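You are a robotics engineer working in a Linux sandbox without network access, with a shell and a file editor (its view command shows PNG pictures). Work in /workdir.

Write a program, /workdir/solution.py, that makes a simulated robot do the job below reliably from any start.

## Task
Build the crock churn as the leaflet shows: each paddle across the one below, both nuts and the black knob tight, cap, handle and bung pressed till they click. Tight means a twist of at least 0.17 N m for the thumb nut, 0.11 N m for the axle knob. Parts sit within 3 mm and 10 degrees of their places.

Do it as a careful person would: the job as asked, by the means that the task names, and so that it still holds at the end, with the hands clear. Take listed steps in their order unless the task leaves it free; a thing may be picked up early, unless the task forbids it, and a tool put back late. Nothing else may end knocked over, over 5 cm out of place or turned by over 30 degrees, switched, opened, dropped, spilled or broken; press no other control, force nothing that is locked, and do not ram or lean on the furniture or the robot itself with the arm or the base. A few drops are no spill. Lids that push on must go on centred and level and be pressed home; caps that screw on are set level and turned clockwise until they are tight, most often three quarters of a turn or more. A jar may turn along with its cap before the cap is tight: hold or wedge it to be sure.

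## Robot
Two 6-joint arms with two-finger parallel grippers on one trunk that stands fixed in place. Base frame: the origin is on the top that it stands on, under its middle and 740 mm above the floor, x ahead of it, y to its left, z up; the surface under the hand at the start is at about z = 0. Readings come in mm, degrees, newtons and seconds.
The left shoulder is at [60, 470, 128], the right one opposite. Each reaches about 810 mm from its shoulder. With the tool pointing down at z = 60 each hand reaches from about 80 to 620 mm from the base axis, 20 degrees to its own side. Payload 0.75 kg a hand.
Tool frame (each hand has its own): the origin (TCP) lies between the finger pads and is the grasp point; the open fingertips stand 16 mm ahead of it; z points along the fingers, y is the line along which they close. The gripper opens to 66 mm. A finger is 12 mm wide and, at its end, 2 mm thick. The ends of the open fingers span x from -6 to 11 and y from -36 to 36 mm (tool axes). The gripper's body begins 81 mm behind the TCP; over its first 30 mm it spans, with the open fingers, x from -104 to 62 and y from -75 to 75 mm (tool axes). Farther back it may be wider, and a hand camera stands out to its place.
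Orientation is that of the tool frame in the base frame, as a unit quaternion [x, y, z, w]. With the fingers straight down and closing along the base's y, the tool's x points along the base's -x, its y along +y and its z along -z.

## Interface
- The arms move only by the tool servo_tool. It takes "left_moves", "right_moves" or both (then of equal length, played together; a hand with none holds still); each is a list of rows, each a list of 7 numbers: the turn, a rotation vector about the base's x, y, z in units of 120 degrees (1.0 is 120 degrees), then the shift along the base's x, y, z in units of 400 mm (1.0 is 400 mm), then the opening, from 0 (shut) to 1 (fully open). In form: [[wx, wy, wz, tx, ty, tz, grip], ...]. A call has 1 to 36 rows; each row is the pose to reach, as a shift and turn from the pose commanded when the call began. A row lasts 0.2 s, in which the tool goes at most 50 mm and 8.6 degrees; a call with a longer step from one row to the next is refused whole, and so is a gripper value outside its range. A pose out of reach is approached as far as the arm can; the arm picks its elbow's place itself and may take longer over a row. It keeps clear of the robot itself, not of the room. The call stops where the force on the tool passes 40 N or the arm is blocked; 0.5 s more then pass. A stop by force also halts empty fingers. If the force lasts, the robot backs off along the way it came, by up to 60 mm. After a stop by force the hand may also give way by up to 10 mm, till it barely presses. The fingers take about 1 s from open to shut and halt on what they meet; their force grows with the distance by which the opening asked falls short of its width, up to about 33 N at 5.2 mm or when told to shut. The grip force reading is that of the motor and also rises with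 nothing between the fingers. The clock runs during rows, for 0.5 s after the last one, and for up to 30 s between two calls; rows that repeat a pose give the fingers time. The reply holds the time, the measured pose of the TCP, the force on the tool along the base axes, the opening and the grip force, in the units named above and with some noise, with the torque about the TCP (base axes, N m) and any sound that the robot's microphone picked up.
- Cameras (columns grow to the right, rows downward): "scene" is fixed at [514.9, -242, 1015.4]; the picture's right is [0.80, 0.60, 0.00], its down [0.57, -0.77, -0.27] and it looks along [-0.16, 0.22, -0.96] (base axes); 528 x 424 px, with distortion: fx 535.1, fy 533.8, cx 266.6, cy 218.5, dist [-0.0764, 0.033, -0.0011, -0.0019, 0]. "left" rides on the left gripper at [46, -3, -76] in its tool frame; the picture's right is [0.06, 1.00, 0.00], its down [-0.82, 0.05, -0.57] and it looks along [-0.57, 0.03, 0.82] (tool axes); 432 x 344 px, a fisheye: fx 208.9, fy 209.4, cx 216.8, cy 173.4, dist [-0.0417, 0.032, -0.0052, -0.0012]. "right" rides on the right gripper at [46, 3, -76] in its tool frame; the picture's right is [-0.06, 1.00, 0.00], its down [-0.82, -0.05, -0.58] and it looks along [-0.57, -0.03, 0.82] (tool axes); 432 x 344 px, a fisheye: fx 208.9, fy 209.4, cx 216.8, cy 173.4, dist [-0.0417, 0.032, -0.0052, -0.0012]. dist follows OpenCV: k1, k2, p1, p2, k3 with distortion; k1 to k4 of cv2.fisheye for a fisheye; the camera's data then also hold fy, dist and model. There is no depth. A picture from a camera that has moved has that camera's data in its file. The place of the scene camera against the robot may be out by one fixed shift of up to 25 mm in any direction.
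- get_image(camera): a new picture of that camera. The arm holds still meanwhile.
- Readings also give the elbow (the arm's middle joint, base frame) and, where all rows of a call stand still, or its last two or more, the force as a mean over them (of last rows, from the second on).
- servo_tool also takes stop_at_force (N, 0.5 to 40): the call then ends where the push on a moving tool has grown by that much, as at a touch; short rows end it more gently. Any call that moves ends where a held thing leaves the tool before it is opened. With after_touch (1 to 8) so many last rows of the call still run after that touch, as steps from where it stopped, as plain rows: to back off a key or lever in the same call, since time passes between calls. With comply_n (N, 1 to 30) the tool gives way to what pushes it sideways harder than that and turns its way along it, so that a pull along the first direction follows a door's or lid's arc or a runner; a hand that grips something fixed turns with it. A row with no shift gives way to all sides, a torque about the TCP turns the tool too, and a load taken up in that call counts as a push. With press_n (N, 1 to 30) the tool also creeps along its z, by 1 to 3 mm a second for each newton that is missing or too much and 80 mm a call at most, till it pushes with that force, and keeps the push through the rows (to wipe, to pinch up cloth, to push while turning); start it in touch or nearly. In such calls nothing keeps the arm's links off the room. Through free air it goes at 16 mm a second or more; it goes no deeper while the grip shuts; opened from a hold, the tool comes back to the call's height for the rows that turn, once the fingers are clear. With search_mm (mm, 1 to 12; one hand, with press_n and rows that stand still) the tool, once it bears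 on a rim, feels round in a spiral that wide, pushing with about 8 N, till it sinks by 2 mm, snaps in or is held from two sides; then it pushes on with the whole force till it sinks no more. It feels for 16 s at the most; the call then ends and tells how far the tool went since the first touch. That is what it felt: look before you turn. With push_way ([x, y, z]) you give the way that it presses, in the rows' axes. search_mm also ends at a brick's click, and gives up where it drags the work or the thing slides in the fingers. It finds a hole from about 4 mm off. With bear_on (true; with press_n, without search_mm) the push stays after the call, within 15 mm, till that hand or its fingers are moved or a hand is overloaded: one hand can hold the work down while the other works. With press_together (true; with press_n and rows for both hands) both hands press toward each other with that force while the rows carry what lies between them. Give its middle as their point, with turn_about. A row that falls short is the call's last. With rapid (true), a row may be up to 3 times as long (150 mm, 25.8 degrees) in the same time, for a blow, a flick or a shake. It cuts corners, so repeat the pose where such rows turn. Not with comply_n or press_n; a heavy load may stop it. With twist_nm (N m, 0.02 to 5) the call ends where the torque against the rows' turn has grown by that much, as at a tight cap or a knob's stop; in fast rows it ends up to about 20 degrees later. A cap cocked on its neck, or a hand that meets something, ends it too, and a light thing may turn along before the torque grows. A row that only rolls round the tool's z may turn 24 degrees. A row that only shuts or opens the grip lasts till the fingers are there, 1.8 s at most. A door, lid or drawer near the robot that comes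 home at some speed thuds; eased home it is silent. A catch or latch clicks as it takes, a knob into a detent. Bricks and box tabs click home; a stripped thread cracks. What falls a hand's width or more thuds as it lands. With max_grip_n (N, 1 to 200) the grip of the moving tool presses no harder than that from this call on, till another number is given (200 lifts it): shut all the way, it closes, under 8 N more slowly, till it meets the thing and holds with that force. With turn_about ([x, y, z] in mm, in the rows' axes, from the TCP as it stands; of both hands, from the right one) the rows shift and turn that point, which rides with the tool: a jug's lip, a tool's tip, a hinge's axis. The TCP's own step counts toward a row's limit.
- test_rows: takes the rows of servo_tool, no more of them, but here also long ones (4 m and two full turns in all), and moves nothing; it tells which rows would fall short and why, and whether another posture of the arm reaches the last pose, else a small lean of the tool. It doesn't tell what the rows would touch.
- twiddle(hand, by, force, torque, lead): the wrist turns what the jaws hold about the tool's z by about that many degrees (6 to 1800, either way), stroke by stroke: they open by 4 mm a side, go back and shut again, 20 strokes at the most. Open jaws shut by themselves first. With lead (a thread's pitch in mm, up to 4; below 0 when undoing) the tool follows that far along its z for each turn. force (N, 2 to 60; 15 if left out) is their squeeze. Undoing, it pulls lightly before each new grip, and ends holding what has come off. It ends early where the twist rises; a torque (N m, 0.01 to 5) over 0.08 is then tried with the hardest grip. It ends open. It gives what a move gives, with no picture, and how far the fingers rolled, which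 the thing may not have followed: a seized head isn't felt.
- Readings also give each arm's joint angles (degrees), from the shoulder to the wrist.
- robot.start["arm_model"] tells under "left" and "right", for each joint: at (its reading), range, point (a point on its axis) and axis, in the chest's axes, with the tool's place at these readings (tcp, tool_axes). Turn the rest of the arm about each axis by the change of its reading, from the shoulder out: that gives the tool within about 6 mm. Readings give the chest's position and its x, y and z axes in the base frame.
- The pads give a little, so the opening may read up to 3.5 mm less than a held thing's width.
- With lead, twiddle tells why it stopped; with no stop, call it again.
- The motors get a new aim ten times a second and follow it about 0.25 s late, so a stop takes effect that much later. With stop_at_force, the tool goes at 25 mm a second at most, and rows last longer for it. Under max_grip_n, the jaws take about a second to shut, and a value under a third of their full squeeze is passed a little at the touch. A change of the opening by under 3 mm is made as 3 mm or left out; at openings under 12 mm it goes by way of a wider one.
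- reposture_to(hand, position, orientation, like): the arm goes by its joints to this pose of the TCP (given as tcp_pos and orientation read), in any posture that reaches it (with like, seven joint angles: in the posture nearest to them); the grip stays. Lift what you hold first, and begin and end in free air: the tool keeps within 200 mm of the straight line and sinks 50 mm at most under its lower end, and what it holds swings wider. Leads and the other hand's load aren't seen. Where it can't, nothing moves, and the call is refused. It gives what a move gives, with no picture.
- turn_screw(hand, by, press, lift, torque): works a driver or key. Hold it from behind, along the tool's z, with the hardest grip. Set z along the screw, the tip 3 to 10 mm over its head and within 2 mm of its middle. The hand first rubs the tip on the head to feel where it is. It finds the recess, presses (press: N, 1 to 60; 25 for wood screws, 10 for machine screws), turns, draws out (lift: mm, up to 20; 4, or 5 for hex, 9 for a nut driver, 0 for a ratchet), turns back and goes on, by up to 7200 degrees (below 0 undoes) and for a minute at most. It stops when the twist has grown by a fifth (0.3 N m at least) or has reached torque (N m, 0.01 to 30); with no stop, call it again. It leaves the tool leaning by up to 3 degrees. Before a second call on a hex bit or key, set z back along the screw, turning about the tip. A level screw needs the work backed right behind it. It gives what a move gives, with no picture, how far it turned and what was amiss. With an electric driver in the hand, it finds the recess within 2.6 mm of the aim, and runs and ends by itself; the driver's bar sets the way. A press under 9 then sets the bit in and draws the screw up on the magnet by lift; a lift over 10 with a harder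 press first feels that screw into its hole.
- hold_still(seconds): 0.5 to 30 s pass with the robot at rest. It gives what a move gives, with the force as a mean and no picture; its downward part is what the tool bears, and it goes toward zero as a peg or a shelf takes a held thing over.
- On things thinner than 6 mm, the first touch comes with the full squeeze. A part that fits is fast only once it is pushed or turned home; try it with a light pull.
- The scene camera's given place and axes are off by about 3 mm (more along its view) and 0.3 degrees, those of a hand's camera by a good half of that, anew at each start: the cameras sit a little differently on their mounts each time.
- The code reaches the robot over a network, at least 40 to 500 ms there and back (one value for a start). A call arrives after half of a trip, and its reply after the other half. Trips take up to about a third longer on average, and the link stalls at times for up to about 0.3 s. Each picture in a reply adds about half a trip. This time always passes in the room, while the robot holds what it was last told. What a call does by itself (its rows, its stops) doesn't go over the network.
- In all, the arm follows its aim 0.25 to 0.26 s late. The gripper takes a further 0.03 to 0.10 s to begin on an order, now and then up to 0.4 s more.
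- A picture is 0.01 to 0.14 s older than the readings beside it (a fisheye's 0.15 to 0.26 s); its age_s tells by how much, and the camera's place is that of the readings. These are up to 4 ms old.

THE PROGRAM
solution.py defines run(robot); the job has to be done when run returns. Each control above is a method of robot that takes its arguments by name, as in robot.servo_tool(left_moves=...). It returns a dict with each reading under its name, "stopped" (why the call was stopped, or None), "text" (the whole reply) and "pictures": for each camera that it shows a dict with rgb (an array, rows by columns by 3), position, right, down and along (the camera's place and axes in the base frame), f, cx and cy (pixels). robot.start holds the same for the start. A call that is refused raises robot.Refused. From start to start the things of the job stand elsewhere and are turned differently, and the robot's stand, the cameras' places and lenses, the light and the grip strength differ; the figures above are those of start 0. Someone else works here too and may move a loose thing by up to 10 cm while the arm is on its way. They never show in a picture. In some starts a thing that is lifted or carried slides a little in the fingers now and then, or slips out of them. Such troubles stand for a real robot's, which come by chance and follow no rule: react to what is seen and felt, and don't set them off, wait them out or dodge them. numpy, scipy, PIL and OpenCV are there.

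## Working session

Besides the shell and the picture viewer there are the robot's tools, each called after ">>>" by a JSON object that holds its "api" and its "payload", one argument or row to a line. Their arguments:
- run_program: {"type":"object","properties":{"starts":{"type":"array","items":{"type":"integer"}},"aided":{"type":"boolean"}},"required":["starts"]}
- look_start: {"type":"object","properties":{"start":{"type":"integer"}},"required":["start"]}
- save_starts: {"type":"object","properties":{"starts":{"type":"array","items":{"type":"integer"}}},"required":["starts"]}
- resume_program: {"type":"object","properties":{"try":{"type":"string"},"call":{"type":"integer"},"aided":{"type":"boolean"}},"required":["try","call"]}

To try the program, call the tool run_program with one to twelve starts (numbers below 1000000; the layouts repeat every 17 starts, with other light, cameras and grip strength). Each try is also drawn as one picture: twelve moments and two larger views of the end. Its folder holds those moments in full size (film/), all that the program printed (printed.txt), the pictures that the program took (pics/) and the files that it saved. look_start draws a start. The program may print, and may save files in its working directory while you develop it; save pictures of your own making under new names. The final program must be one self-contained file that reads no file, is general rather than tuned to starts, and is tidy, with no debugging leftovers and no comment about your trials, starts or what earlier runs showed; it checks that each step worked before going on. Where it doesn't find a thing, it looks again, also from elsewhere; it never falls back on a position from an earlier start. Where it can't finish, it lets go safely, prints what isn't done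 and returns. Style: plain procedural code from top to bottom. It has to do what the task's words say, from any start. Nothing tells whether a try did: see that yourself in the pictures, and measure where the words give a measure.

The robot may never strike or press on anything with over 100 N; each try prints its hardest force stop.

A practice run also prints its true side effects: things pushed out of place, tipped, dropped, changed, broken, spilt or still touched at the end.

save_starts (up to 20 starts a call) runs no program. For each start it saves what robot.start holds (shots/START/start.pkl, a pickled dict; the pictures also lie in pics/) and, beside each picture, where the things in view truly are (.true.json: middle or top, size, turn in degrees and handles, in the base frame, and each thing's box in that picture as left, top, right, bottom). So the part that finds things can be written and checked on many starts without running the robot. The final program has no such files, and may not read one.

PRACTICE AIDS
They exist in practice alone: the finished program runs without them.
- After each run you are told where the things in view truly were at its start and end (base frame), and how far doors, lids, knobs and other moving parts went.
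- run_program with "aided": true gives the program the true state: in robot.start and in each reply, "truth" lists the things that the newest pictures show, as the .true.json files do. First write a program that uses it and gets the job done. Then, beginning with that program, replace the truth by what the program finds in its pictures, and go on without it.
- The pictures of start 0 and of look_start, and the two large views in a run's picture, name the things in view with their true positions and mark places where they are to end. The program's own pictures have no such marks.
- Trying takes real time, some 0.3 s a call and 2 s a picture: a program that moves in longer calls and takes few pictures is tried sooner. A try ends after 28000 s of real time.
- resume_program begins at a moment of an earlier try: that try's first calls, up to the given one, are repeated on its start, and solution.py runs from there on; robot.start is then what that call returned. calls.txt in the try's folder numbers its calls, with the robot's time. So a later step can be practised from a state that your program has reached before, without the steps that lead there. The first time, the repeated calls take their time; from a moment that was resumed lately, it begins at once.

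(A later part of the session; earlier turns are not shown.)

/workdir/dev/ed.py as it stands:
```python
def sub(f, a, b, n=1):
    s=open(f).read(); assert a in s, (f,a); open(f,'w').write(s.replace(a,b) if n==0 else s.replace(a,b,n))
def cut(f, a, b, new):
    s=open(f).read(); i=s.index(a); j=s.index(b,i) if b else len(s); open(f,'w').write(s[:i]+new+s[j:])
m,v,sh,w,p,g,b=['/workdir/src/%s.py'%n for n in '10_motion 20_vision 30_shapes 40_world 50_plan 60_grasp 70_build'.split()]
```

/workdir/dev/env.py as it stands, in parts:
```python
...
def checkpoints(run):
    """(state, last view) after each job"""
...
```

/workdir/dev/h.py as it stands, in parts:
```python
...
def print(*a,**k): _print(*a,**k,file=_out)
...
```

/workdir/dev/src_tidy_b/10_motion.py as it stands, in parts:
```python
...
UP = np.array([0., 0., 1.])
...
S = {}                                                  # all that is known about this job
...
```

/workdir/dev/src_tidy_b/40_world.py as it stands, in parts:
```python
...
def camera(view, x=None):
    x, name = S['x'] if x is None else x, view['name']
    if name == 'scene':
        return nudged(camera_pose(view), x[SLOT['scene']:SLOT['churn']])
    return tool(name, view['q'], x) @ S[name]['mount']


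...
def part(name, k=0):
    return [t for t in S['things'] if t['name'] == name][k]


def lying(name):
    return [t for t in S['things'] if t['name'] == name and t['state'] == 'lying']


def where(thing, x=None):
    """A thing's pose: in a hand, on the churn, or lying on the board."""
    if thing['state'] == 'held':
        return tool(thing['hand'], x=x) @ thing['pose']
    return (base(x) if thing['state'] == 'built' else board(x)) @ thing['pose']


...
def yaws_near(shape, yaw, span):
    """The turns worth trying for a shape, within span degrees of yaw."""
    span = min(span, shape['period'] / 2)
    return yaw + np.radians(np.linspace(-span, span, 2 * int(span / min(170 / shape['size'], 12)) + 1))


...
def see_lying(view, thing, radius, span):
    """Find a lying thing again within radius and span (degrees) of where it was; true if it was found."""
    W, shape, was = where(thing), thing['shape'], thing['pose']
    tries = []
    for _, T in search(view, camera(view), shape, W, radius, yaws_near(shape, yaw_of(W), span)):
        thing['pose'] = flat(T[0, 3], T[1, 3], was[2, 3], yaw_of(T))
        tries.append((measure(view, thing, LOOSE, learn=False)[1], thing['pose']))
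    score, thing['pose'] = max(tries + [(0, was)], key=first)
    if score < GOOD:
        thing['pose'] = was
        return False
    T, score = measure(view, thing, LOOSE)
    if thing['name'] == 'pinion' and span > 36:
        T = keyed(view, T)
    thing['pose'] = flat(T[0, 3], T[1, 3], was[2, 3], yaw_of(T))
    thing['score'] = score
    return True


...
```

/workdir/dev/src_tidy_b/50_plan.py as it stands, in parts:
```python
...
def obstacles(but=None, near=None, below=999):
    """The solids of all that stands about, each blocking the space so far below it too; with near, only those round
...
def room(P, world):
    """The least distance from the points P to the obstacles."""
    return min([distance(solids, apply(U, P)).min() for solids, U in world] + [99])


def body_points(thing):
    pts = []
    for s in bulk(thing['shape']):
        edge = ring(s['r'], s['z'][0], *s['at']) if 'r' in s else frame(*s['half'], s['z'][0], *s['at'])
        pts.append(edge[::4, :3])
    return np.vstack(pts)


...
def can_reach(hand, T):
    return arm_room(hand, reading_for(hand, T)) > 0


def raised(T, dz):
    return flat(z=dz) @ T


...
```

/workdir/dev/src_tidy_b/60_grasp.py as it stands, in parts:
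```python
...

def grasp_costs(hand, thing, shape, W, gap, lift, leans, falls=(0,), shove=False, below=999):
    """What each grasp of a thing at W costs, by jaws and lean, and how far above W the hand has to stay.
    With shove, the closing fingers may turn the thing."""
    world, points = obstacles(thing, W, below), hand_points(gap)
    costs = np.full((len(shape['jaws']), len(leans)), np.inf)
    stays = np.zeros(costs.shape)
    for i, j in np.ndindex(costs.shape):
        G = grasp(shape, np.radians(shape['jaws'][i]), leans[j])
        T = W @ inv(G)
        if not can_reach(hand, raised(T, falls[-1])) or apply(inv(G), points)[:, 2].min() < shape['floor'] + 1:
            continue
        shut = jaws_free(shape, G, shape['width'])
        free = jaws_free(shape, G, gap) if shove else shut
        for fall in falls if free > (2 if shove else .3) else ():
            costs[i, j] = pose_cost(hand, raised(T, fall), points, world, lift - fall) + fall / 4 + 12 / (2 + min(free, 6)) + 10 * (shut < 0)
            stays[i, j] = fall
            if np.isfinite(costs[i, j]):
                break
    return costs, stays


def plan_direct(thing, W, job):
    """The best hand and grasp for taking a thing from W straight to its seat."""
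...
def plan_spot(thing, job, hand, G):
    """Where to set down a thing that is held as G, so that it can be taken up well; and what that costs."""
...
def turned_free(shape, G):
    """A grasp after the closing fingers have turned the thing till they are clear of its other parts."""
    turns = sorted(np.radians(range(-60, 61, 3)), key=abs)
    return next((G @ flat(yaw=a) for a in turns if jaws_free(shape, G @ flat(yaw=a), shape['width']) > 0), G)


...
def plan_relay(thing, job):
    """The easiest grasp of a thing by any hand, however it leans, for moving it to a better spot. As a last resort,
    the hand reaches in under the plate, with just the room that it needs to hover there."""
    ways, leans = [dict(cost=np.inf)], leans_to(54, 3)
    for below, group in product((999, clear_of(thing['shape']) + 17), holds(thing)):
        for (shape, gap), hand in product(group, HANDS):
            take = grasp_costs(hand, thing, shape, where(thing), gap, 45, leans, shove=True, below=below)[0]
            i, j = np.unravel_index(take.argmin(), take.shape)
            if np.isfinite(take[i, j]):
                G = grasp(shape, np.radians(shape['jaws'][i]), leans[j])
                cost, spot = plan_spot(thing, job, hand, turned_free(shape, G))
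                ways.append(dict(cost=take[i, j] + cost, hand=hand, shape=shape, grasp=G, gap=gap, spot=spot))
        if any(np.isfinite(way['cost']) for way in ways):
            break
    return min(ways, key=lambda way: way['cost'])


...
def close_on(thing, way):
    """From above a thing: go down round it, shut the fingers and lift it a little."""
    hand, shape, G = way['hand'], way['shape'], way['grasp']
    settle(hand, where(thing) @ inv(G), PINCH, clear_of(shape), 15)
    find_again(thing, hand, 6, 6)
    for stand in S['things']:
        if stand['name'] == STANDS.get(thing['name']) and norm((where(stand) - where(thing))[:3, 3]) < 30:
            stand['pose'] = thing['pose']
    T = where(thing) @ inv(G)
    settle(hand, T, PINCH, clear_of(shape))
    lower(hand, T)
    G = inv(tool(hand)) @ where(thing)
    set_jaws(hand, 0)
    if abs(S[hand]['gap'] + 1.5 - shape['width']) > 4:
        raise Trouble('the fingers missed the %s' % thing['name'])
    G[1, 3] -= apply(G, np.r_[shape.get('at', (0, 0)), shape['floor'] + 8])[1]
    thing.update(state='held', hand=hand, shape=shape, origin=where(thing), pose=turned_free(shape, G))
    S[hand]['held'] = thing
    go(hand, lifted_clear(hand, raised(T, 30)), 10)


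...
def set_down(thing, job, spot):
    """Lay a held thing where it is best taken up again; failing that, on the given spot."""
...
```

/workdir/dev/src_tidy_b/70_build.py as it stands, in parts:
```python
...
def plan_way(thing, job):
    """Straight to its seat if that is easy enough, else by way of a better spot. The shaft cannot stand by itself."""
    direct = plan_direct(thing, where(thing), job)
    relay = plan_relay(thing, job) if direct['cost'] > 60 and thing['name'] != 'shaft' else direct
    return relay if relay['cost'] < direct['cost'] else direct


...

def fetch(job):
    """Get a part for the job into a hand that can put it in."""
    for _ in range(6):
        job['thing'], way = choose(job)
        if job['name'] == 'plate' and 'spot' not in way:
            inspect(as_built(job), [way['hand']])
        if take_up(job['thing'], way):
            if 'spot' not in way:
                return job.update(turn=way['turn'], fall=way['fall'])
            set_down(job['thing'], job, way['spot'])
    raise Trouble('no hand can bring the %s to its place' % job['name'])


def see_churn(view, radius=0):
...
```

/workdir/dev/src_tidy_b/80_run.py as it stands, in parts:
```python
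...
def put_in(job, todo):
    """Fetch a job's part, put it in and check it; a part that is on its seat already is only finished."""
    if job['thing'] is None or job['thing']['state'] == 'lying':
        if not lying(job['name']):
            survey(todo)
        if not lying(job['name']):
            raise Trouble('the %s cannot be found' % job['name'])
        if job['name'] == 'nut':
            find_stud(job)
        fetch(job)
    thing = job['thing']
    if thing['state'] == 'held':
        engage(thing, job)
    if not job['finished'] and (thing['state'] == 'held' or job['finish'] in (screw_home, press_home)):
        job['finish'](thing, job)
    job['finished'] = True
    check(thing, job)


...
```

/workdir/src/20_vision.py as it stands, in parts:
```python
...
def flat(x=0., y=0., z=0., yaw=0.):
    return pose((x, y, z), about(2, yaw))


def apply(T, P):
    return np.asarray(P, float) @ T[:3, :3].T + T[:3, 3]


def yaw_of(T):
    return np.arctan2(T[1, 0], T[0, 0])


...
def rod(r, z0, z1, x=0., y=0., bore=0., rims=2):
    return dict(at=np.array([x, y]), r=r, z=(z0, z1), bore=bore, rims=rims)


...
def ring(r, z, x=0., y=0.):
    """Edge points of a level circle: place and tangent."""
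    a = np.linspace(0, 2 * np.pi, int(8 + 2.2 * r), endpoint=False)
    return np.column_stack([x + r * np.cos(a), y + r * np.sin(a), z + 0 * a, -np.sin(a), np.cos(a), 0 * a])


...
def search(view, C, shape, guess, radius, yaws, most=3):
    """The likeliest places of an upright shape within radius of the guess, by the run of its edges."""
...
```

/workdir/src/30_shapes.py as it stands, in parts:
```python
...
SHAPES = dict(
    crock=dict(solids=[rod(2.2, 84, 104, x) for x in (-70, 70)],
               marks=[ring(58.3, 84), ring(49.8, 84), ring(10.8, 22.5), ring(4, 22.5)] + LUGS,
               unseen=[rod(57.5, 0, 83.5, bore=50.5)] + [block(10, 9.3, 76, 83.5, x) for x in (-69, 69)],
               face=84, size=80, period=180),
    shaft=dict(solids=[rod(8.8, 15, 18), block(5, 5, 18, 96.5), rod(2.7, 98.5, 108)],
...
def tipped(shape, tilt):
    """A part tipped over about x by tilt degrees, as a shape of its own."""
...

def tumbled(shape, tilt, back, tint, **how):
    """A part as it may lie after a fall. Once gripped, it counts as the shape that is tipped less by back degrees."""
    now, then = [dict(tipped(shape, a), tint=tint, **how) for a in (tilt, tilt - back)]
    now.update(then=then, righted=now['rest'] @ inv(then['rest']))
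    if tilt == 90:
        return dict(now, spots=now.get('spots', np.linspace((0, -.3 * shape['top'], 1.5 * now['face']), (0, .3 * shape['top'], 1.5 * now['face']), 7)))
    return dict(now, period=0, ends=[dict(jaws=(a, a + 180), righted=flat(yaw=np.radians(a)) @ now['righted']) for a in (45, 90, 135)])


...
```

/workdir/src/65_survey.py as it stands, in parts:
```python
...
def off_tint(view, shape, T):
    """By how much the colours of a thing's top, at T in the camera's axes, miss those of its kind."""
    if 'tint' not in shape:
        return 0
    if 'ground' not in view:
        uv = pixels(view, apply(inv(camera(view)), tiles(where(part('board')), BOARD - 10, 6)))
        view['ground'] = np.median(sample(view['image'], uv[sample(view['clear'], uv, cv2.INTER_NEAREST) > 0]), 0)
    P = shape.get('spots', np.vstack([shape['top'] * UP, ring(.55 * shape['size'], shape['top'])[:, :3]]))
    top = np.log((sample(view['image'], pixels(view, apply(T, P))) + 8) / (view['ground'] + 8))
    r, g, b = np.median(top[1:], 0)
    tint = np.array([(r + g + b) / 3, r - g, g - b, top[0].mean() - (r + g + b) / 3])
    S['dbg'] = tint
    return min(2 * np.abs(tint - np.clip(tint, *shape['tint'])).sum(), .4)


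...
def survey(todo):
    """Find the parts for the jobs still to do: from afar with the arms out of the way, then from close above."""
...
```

View /workdir/pics/a.png

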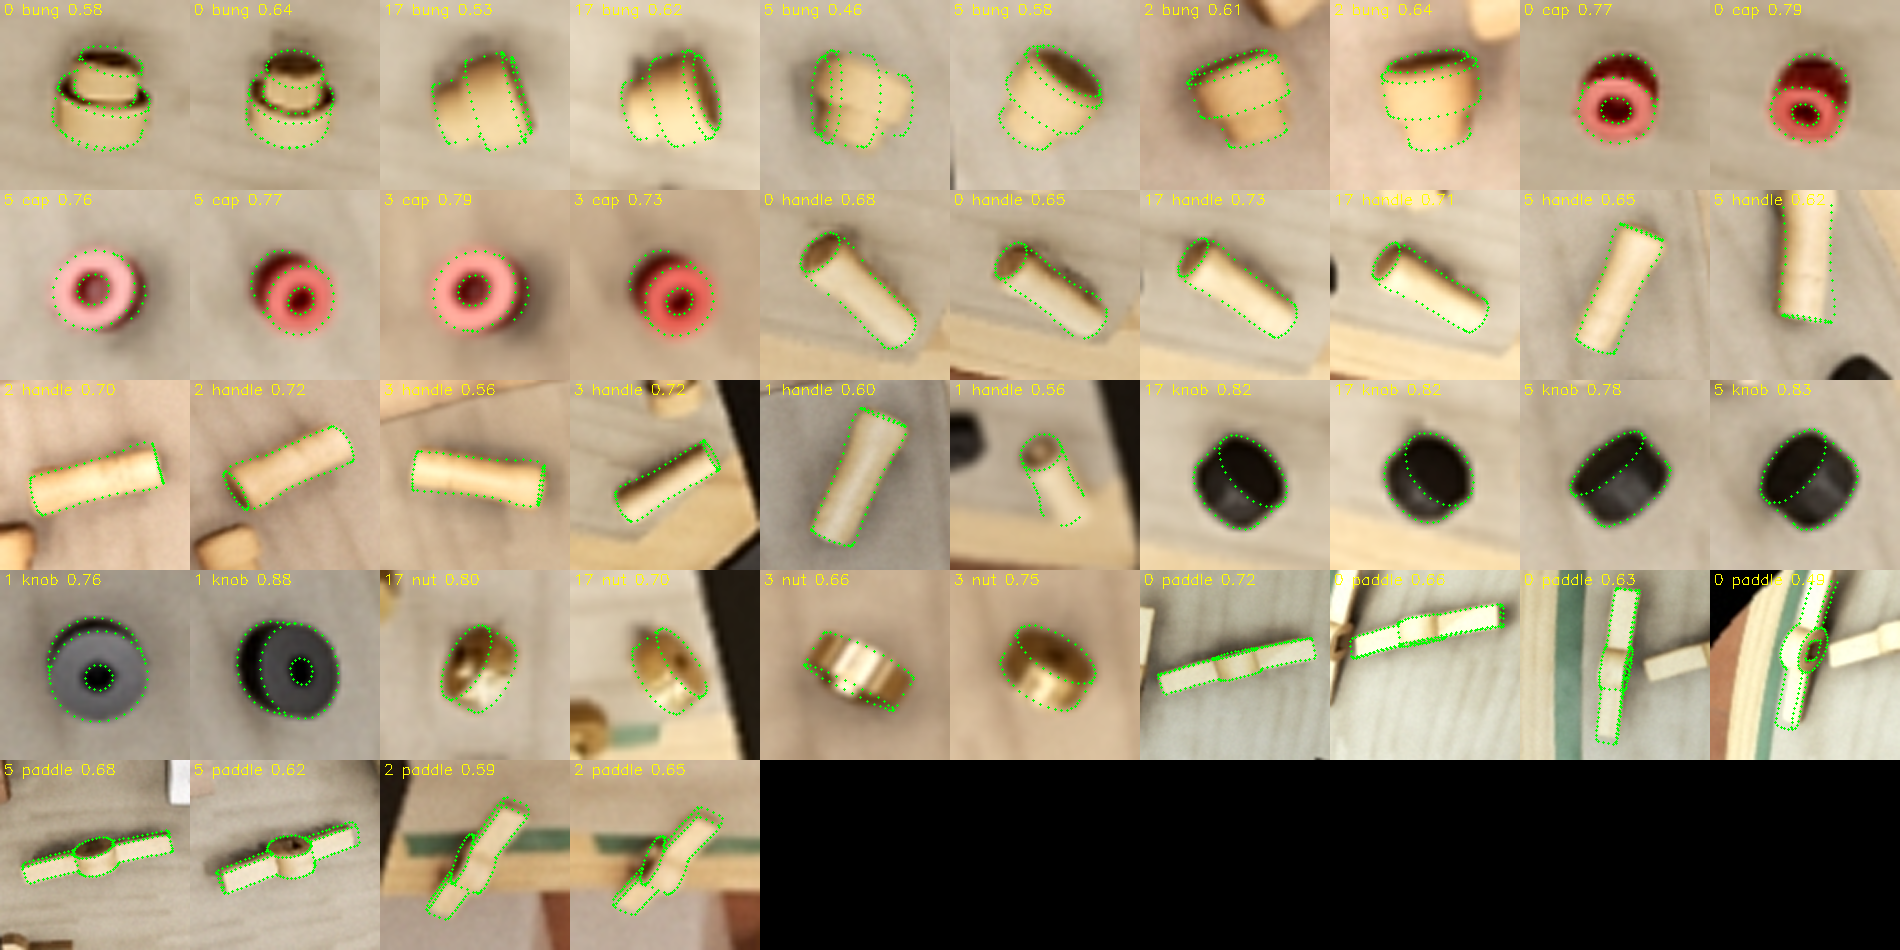

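```bash
cd /workdir; python - <<'E'
exec(open('/workdir/dev/ed.py').read())
sv='/workdir/src/65_survey.py'; rn='/workdir/src/80_run.py'
cut(sh,"def tumbled(",None,'''def tumbled(shape, tilt, back=90, **how):
    """A part as it may lie after a fall. Once gripped, it counts as the shape that is tipped less by back degrees."""
    now, then = [dict(tipped(shape, a), **how) for a in (tilt, tilt - back)]
    (*low, _), (*high, _) = shape['tint']
    now.update(then=then, righted=now['rest'] @ inv(then['rest']), tint=(low + [-9], high + [9 if tilt == 90 else -.35]))
    if tilt == 90:
        return dict(dict(spots=np.outer(np.linspace(-.3, .3, 7), (0, shape['top'], 0)) + .75 * now['top'] * UP), **now)
    return dict(now, period=0, ends=[dict(jaws=(a, a + 180), righted=flat(yaw=np.radians(a)) @ now['righted']) for a in (45, 90, 135)])


KNOB, CAP, NUT = [dict(SHAPES[name], marks=SHAPES[name].get('marks', []) + [ring(3.3, 0)]) for name in ('knob', 'cap', 'nut')]
HANDLE = dict(SHAPES['handle'], solids=[rod(7.9, 0, 14, rims=1), rod(7.3, 14, 32, rims=0), rod(8.4, 32, 39, rims=0), rod(9.3, 39, 47, rims=0)])
TUMBLED = dict(paddle=[tumbled(dict(SHAPES['paddle'], tint=HANDLE['tint']), 90, 52, width=12.4, floor=8, at=(0, 0), jaws=(90, 270),
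                               period=180, spots=np.linspace((-38, 0, 15), (38, 0, 15), 7))],
               nut=[tumbled(dict(NUT, solids=NUT['solids'] + [rod(7.5, 0, 2.3, rims=1)]), 90)], bung=[tumbled(SHAPES['bung'], 90)],
               **{name: [tumbled(shape, 90), tumbled(shape, 180)] for name, shape in dict(cap=CAP, knob=KNOB, handle=HANDLE).items()})
''')
sub(sv,"    S['dbg'] = tint\n","")
sub(w,'''    for _, T in search(view, camera(view), shape, W, radius, yaws_near(shape, yaw_of(W), span)):
        thing['pose'] = flat(T[0, 3], T[1, 3], was[2, 3], yaw_of(T))
''','''    ends = (0, np.pi) if 'spots' in shape and span > 90 else (0,)
    for (_, T), end in product(search(view, camera(view), shape, W, radius, yaws_near(shape, yaw_of(W), span)), ends):
        thing['pose'] = flat(T[0, 3], T[1, 3], was[2, 3], yaw_of(T) + end)
''')
sub(g,'''        if not can_reach(hand, raised(T, falls[-1])) or apply(inv(G), points)[:, 2].min() < shape['floor'] + 1:
            continue
''','''        lows = [apply(inv(U), points)[:, 2].min() for U in (G, righted(shape, G))]
        if lows[0] < shape['floor'] + 1 or lows[1] < -1 or not can_reach(hand, raised(T, falls[-1])):
            continue
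''')
sub(g,"def grasp_costs(",'''def righted(shape, G):
    """A grasp of a tumbled part, as one of the shape that it is to be set down as."""
    return G @ shape.get('righted', np.eye(4))


def grasp_costs(''')
sub(g,"plan_spot(thing, job, hand, turned_free(shape, G))","plan_spot(thing, job, hand, righted(shape, turned_free(shape, G)))")
sub(g,"thing.update(state='held', hand=hand, shape=shape, origin=where(thing), pose=turned_free(shape, G))","thing.update(state='held', hand=hand, shape=shape.get('then', shape), origin=where(thing), pose=righted(shape, turned_free(shape, G)))")
sub(b,'''    direct = plan_direct(thing, where(thing), job)
''','''    direct = plan_direct(thing, where(thing), job)
    if 'then' in thing['shape']:
        return plan_relay(thing, job)
''')
sub(b,"def fetch(job):","def fetch(job, todo):")
sub(b,"            set_down(job['thing'], job, way['spot'])\n","            set_down(job['thing'], job, way['spot'])\n            if 'then' in way['shape']:\n                survey(todo)\n")
sub(rn,"        fetch(job)\n","        fetch(job, todo)\n")
E
cat > /tmp/t4.py <<'E'
exec(open('/workdir/dev/env.py').read())
rng=np.random.default_rng(1)
for name,view in checkpoints(sys.argv[1]):
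    S['slack']=0; job=S['todo'][0] if S['todo'] else None
    if not job or job['name'] not in TUMBLED or job['name']==name: continue
    t=lying(job['name'])[0]; P0=t['pose']; t0=time.time()
    for shape in TUMBLED[job['name']]:
        res=''
        while len(res.split())<12:
            t['shape']=shape; t['pose']=part('board')['pose']@flat(rng.uniform(-300,330),rng.uniform(-120,120),0,rng.uniform(0,7))
            if room(apply(where(t),body_points(t)),obstacles(t))<12: continue
            way=plan_way(t,job); res+=' %s'%(way['hand'][0]+'%.0f'%way['cost'] if np.isfinite(way['cost']) else '--')
        print(job['name'],shape['period'],res,'%.0fs'%(time.time()-t0),flush=True)
    t['shape']=SHAPES[t['name']]; t['pose']=P0
E
timeout 500 python /tmp/t4.py 034_start240 > /tmp/o1.txt 2>&1 & timeout 500 python /tmp/t4.py 034_start238 > /tmp/o2.txt 2>&1; wait; cat /tmp/o1.txt /tmp/o2.txt
```

```text
paddle 180  l674 l656 r151 r142 r104 -- r114 l667 r105 l662 r135 l658 7s
nut 360  -- -- l135 -- -- -- -- -- -- r122 l117 -- 2s
cap 360  l129 -- -- r137 -- -- l116 -- -- l145 l122 l117 8s
Traceback (most recent call last):
  File "/tmp/t4.py", line 12, in <module>
    way=plan_way(t,job); res+=' %s'%(way['hand'][0]+'%.0f'%way['cost'] if np.isfinite(way['cost']) else '--')
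  File "/workdir/src/70_build.py", line 32, in plan_way
    return plan_relay(thing, job)
  File "/workdir/src/60_grasp.py", line 129, in plan_relay
    for below, group in product((999, clear_of(thing['shape']) + 17), holds(thing)):
                                                                      ~~~~~^^^^^^^
  File "/workdir/src/60_grasp.py", line 122, in holds
    return groups + [[(dict(shape, **end), end['width'] + 9) for end in shape.get('ends', [])]]
                                           ~~~^^^^^^^^^
KeyError: 'width'
paddle 180  r91 r93 -- r113 -- r91 l97 r94 -- r96 -- r103 24s
nut 360  -- -- r122 -- r111 r120 -- r111 -- r114 r115 -- 3s
cap 360  -- -- -- r125 -- -- r128 -- -- -- r125 -- 6s
Traceback (most recent call last):
  File "/tmp/t4.py", line 12, in <module>
    way=plan_way(t,job); res+=' %s'%(way['hand'][0]+'%.0f'%way['cost'] if np.isfinite(way['cost']) else '--')
  File "/workdir/src/70_build.py", line 32, in plan_way
    return plan_relay(thing, job)
  File "/workdir/src/60_grasp.py", line 129, in plan_relay
    for below, group in product((999, clear_of(thing['shape']) + 17), holds(thing)):
                                                                      ~~~~~^^^^^^^
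  File "/workdir/src/60_grasp.py", line 122, in holds
    return groups + [[(dict(shape, **end), end['width'] + 9) for end in shape.get('ends', [])]]
                                           ~~~^^^^^^^^^
KeyError: 'width'
```

```bash
cd /workdir; ls; ls src dev; wc -l src/*.py dev/tidy_b.py solution.py; diff -rq src dev/src_tidy_b
```

```text
__pycache__
ck
dev
lib0.py
mk
pics
runs
shots
show
solution.py
src
start0
sum
dev:
ba1.py
ba2.py
ba3.py
base.py
cal1.py
cal2.py
cal3.py
ck.py
drift.py
e1.py
e10.py
e11.py
e12.py
e13.py
e14.py
e15.py
e16.py
e2.py
e3.py
e4.py
e5.py
e6.py
e7.py
e8.py
e9.py
ed.py
env.py
feat.py
fing.py
ground.py
h.py
homes.py
kin.py
lean.py
lean2.py
lib0.py
mc.py
mont.py
plans.py
rel.py
shapes.py
spy.py
src_old1
src_old2
src_old3
src_old4
src_old5
src_old6
src_old7
src_old8
src_old9
src_tidy_b
stock.py
strokes.py
t.py
t1.py
tidy_a.py
tidy_b.py
touch.py
tq.py
truthworld.py
u.py
u2.py
vis0.py
x.py

src:
10_motion.py
20_vision.py
30_shapes.py
40_world.py
50_plan.py
60_grasp.py
65_survey.py
70_build.py
80_run.py
   203 src/10_motion.py
   239 src/20_vision.py
    82 src/30_shapes.py
   201 src/40_world.py
   239 src/50_plan.py
   248 src/60_grasp.py
   197 src/65_survey.py
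   358 src/70_build.py
   119 src/80_run.py
  1844 dev/tidy_b.py
  2046 solution.py
  5776 total
Files src/20_vision.py and dev/src_tidy_b/20_vision.py differ
Files src/30_shapes.py and dev/src_tidy_b/30_shapes.py differ
Files src/40_world.py and dev/src_tidy_b/40_world.py differ
Files src/60_grasp.py and dev/src_tidy_b/60_grasp.py differ
Files src/65_survey.py and dev/src_tidy_b/65_survey.py differ
Files src/70_build.py and dev/src_tidy_b/70_build.py differ
Files src/80_run.py and dev/src_tidy_b/80_run.py differ
```

```bash
cd /workdir; diff -ru dev/src_tidy_b src | head -400
```

```text
diff -ru dev/src_tidy_b/20_vision.py src/20_vision.py
--- dev/src_tidy_b/20_vision.py	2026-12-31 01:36:40.388279666 +0000
+++ src/20_vision.py	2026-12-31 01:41:50.686433978 +0000
@@ -130,6 +130,9 @@
 
 def outline(shape, eye):
     """The edges of a shape that can be seen from the eye, given in the shape's own axes."""
+    if 'rest' in shape:
+        E = outline(shape['of'], apply(inv(shape['rest']), eye))
+        return np.column_stack([apply(shape['rest'], E[:, :3]), E[:, 3:] @ shape['rest'][:3, :3].T])
     edges = list(shape.get('marks', []))
     for s in shape['solids']:
         (x, y), (z0, z1) = s['at'], s['z']
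@@ -141,7 +144,7 @@
         else:
             edges += [frame(*s['half'], z, x, y) for z in s['z']]
             corners = [s['at'] + s['half'] * (i, j) for i in (-1, 1) for j in (-1, 1)]
-        edges += [stroke((*c, z0), (*c, z1))[1::2] for c in corners]
+        edges += [stroke((*c, z0), (*c, z1))[slice(None) if 'whole' in shape else slice(1, None, 2)] for c in corners]
     E = np.vstack(edges)
     return E[~shaded(shape['solids'] + shape.get('unseen', []), E[:, :3], eye)]
 
diff -ru dev/src_tidy_b/30_shapes.py src/30_shapes.py
--- dev/src_tidy_b/30_shapes.py	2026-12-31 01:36:40.388257746 +0000
+++ src/30_shapes.py	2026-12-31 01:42:44.729421693 +0000
@@ -53,3 +53,30 @@
     socket=dict(solids=[rod(14, 0, 14)], size=14), rack=dict(solids=[block(60, 59, -12, 0)], size=84))
 STANDS = dict(shaft='socket', plate='rack')             # what these parts stand on at first
 FINGERS = dict(solids=[], marks=[stroke(c[i], c[i + 1]) for c in (finger_lines(66, -1), finger_lines(66, 1)) for i in (0, 2, 3)])
+
+
+def tipped(shape, tilt):
+    """A part tipped over about x by tilt degrees, as a shape of its own."""
+    c, s, r, h = abs(np.cos(np.radians(tilt))), np.sin(np.radians(tilt)), shape['width'] / 2, shape['top'] / 2
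+    middle = r * s + h * c
+    return dict(of=dict(shape, whole=True), rest=pose(middle * UP, about(0, -np.radians(tilt))) @ pose(-h * UP), solids=[],
+                bulk=[block(shape['size'], r * c + h * s, 0, 2 * middle)], face=middle, size=max(shape['size'], h), top=2 * middle,
+                period=360, width=shape['width'], floor=0, at=(0, (shape['floor'] + 10 - h) * s), jaws=(0, 180))
+
+
+def tumbled(shape, tilt, back=90, **how):
+    """A part as it may lie after a fall. Once gripped, it counts as the shape that is tipped less by back degrees."""
+    now, then = [dict(tipped(shape, a), **how) for a in (tilt, tilt - back)]
+    (*low, _), (*high, _) = shape['tint']
+    now.update(then=then, righted=now['rest'] @ inv(then['rest']), tint=(low + [-9], high + [9 if tilt == 90 else -.35]))
+    if tilt == 90:
+        return dict(dict(spots=np.outer(np.linspace(-.3, .3, 7), (0, shape['top'], 0)) + .75 * now['top'] * UP), **now)
+    return dict(now, period=0, ends=[dict(jaws=(a, a + 180), righted=flat(yaw=np.radians(a)) @ now['righted']) for a in (45, 90, 135)])
+
+
+KNOB, CAP, NUT = [dict(SHAPES[name], marks=SHAPES[name].get('marks', []) + [ring(3.3, 0)]) for name in ('knob', 'cap', 'nut')]
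+HANDLE = dict(SHAPES['handle'], solids=[rod(7.9, 0, 14, rims=1), rod(7.3, 14, 32, rims=0), rod(8.4, 32, 39, rims=0), rod(9.3, 39, 47, rims=0)])
+TUMBLED = dict(paddle=[tumbled(dict(SHAPES['paddle'], tint=HANDLE['tint']), 90, 52, width=12.4, floor=8, at=(0, 0), jaws=(90, 270),
+                               period=180, spots=np.linspace((-38, 0, 15), (38, 0, 15), 7))],
+               nut=[tumbled(dict(NUT, solids=NUT['solids'] + [rod(7.5, 0, 2.3, rims=1)]), 90)], bung=[tumbled(SHAPES['bung'], 90)],
+               **{name: [tumbled(shape, 90), tumbled(shape, 180)] for name, shape in dict(cap=CAP, knob=KNOB, handle=HANDLE).items()})
diff -ru dev/src_tidy_b/40_world.py src/40_world.py
--- dev/src_tidy_b/40_world.py	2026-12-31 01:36:40.388325586 +0000
+++ src/40_world.py	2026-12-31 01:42:44.729808123 +0000
@@ -153,8 +153,9 @@
     """Find a lying thing again within radius and span (degrees) of where it was; true if it was found."""
     W, shape, was = where(thing), thing['shape'], thing['pose']
     tries = []
-    for _, T in search(view, camera(view), shape, W, radius, yaws_near(shape, yaw_of(W), span)):
-        thing['pose'] = flat(T[0, 3], T[1, 3], was[2, 3], yaw_of(T))
+    ends = (0, np.pi) if 'spots' in shape and span > 90 else (0,)
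+    for (_, T), end in product(search(view, camera(view), shape, W, radius, yaws_near(shape, yaw_of(W), span)), ends):
+        thing['pose'] = flat(T[0, 3], T[1, 3], was[2, 3], yaw_of(T) + end)
         tries.append((measure(view, thing, LOOSE, learn=False)[1], thing['pose']))
     score, thing['pose'] = max(tries + [(0, was)], key=first)
     if score < GOOD:
diff -ru dev/src_tidy_b/60_grasp.py src/60_grasp.py
--- dev/src_tidy_b/60_grasp.py	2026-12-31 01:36:40.388411356 +0000
+++ src/60_grasp.py	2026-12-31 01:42:44.730164903 +0000
@@ -29,6 +29,11 @@
     return distance(shape['beside'], apply(inv(G), hand_points(gap)[:60])).min() if 'beside' in shape else 99
 
 
+def righted(shape, G):
+    """A grasp of a tumbled part, as one of the shape that it is to be set down as."""
+    return G @ shape.get('righted', np.eye(4))
+
+
 def grasp_costs(hand, thing, shape, W, gap, lift, leans, falls=(0,), shove=False, below=999):
     """What each grasp of a thing at W costs, by jaws and lean, and how far above W the hand has to stay.
     With shove, the closing fingers may turn the thing."""
@@ -38,7 +43,8 @@
     for i, j in np.ndindex(costs.shape):
         G = grasp(shape, np.radians(shape['jaws'][i]), leans[j])
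         T = W @ inv(G)
-        if not can_reach(hand, raised(T, falls[-1])) or apply(inv(G), points)[:, 2].min() < shape['floor'] + 1:
+        lows = [apply(inv(U), points)[:, 2].min() for U in (G, righted(shape, G))]
+        if lows[0] < shape['floor'] + 1 or lows[1] < -1 or not can_reach(hand, raised(T, falls[-1])):
             continue
         shut = jaws_free(shape, G, shape['width'])
         free = jaws_free(shape, G, gap) if shove else shut
@@ -126,7 +132,7 @@
             i, j = np.unravel_index(take.argmin(), take.shape)
             if np.isfinite(take[i, j]):
                 G = grasp(shape, np.radians(shape['jaws'][i]), leans[j])
-                cost, spot = plan_spot(thing, job, hand, turned_free(shape, G))
+                cost, spot = plan_spot(thing, job, hand, righted(shape, turned_free(shape, G)))
                 ways.append(dict(cost=take[i, j] + cost, hand=hand, shape=shape, grasp=G, gap=gap, spot=spot))
         if any(np.isfinite(way['cost']) for way in ways):
             break
@@ -195,7 +201,7 @@
     if abs(S[hand]['gap'] + 1.5 - shape['width']) > 4:
         raise Trouble('the fingers missed the %s' % thing['name'])
     G[1, 3] -= apply(G, np.r_[shape.get('at', (0, 0)), shape['floor'] + 8])[1]
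-    thing.update(state='held', hand=hand, shape=shape, origin=where(thing), pose=turned_free(shape, G))
+    thing.update(state='held', hand=hand, shape=shape.get('then', shape), origin=where(thing), pose=righted(shape, turned_free(shape, G)))
     S[hand]['held'] = thing
     go(hand, lifted_clear(hand, raised(T, 30)), 10)
 
diff -ru dev/src_tidy_b/65_survey.py src/65_survey.py
--- dev/src_tidy_b/65_survey.py	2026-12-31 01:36:40.388341986 +0000
+++ src/65_survey.py	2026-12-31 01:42:44.729618253 +0000
@@ -116,17 +116,17 @@
     if 'ground' not in view:
         uv = pixels(view, apply(inv(camera(view)), tiles(where(part('board')), BOARD - 10, 6)))
         view['ground'] = np.median(sample(view['image'], uv[sample(view['clear'], uv, cv2.INTER_NEAREST) > 0]), 0)
-    P = np.vstack([shape['top'] * UP, ring(.55 * shape['size'], shape['top'])[:, :3]])
+    P = shape.get('spots', np.vstack([shape['top'] * UP, ring(.55 * shape['size'], shape['top'])[:, :3]]))
     top = np.log((sample(view['image'], pixels(view, apply(T, P))) + 8) / (view['ground'] + 8))
     r, g, b = np.median(top[1:], 0)
     tint = np.array([(r + g + b) / 3, r - g, g - b, top[0].mean() - (r + g + b) / 3])
     return min(2 * np.abs(tint - np.clip(tint, *shape['tint'])).sum(), .4)
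 
 
-def judged(views, name, W):
+def judged(views, name, shape, W):
     """A thing supposed at W, scored and placed by the three views that show that place best."""
     W = W if on_board(W) else upright(W, board()[2, 3] - 10)
-    thing, shape = new_thing(name, inv(board()) @ W), SHAPES[name]
+    thing = dict(new_thing(name, inv(board()) @ W), shape=shape)
 
     def worth(view):
         return (view['f'] / norm((camera(view) - W)[:3, 3])) ** 2 * max(in_sight(view, thing, W) - .6, 1e-6)
@@ -150,7 +150,7 @@
     return room(P + 4 * UP, world) > -1 and norm((W - base())[:2, 3]) > 60
 
 
-def proposals(view, name, count):
+def proposals(view, name, shape, count):
     """Where a view suggests things of a kind: on the board, and on the plate or, for that itself, on its rack."""
     W = where(part('board'))
     areas = [(W, BOARD + 30)] if view['name'] == 'scene' else [(upright(pose(view['place']), W[2, 3]), (130, 130))]
@@ -158,7 +158,7 @@
         areas += [(raised(W, 12), half) for W, half in areas]
     else:
         areas += [(raised(where(t), 10), (80, 56)) for t in S['things'] if t['name'] == 'plate']
-    return [T for W, half in areas for T in likeliest(view, SHAPES[name], W, half, 180, count + (4 if view['name'] == 'scene' else 1))]
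+    return [T for W, half in areas for T in likeliest(view, shape, W, half, 180, count + (4 if view['name'] == 'scene' else 1))]
 
 
 def take_stock(views, wanted):
@@ -168,9 +168,10 @@
     S['things'] = [t for t in S['things'] if t['state'] != 'lying']
     for kinds in (['plate'], ['wheel'], ['paddle'], ['shaft'], [name for name in SHAPES if 'tint' in SHAPES[name]]):
         found = []
-        for sources, enough in ((views[:1], SURE + .06), (views[1:], SURE - .04)):
-            found += [judged(views, name, W) for name in kinds if missing(name)
-                      for view in sources for W in proposals(view, name, missing(name))]
+        for sources, enough, fallen in ((views[:1], SURE + .06, []), (views[1:], SURE - .04, TUMBLED.get(wanted[0], []))):
+            found += [judged(views, name, shape, W) for name in kinds if missing(name)
+                      for shape in [SHAPES[name]] + fallen * (name == wanted[0])
+                      for view in sources for W in proposals(view, name, shape, missing(name))]
             for thing in sorted(found, key=lambda t: -t['score']):
                 if thing['score'] > enough and missing(thing['name']) and stands_free(thing):
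                     S['things'].append(thing)
diff -ru dev/src_tidy_b/70_build.py src/70_build.py
--- dev/src_tidy_b/70_build.py	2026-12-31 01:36:40.388451126 +0000
+++ src/70_build.py	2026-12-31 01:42:44.730487303 +0000
@@ -28,6 +28,8 @@
 def plan_way(thing, job):
     """Straight to its seat if that is easy enough, else by way of a better spot. The shaft cannot stand by itself."""
     direct = plan_direct(thing, where(thing), job)
+    if 'then' in thing['shape']:
+        return plan_relay(thing, job)
     relay = plan_relay(thing, job) if direct['cost'] > 60 and thing['name'] != 'shaft' else direct
     return relay if relay['cost'] < direct['cost'] else direct
 
@@ -44,7 +46,7 @@
     raise Trouble('no hand can get at the %s' % job['name'])
 
 
-def fetch(job):
+def fetch(job, todo):
     """Get a part for the job into a hand that can put it in."""
     for _ in range(6):
         job['thing'], way = choose(job)
@@ -54,6 +56,8 @@
             if 'spot' not in way:
                 return job.update(turn=way['turn'], fall=way['fall'])
             set_down(job['thing'], job, way['spot'])
+            if 'then' in way['shape']:
+                survey(todo)
     raise Trouble('no hand can bring the %s to its place' % job['name'])
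 
 
diff -ru dev/src_tidy_b/80_run.py src/80_run.py
--- dev/src_tidy_b/80_run.py	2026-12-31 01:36:40.388488716 +0000
+++ src/80_run.py	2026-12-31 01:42:44.730657963 +0000
@@ -63,7 +63,7 @@
             raise Trouble('the %s cannot be found' % job['name'])
         if job['name'] == 'nut':
             find_stud(job)
-        fetch(job)
+        fetch(job, todo)
     thing = job['thing']
     if thing['state'] == 'held':
         engage(thing, job)
```

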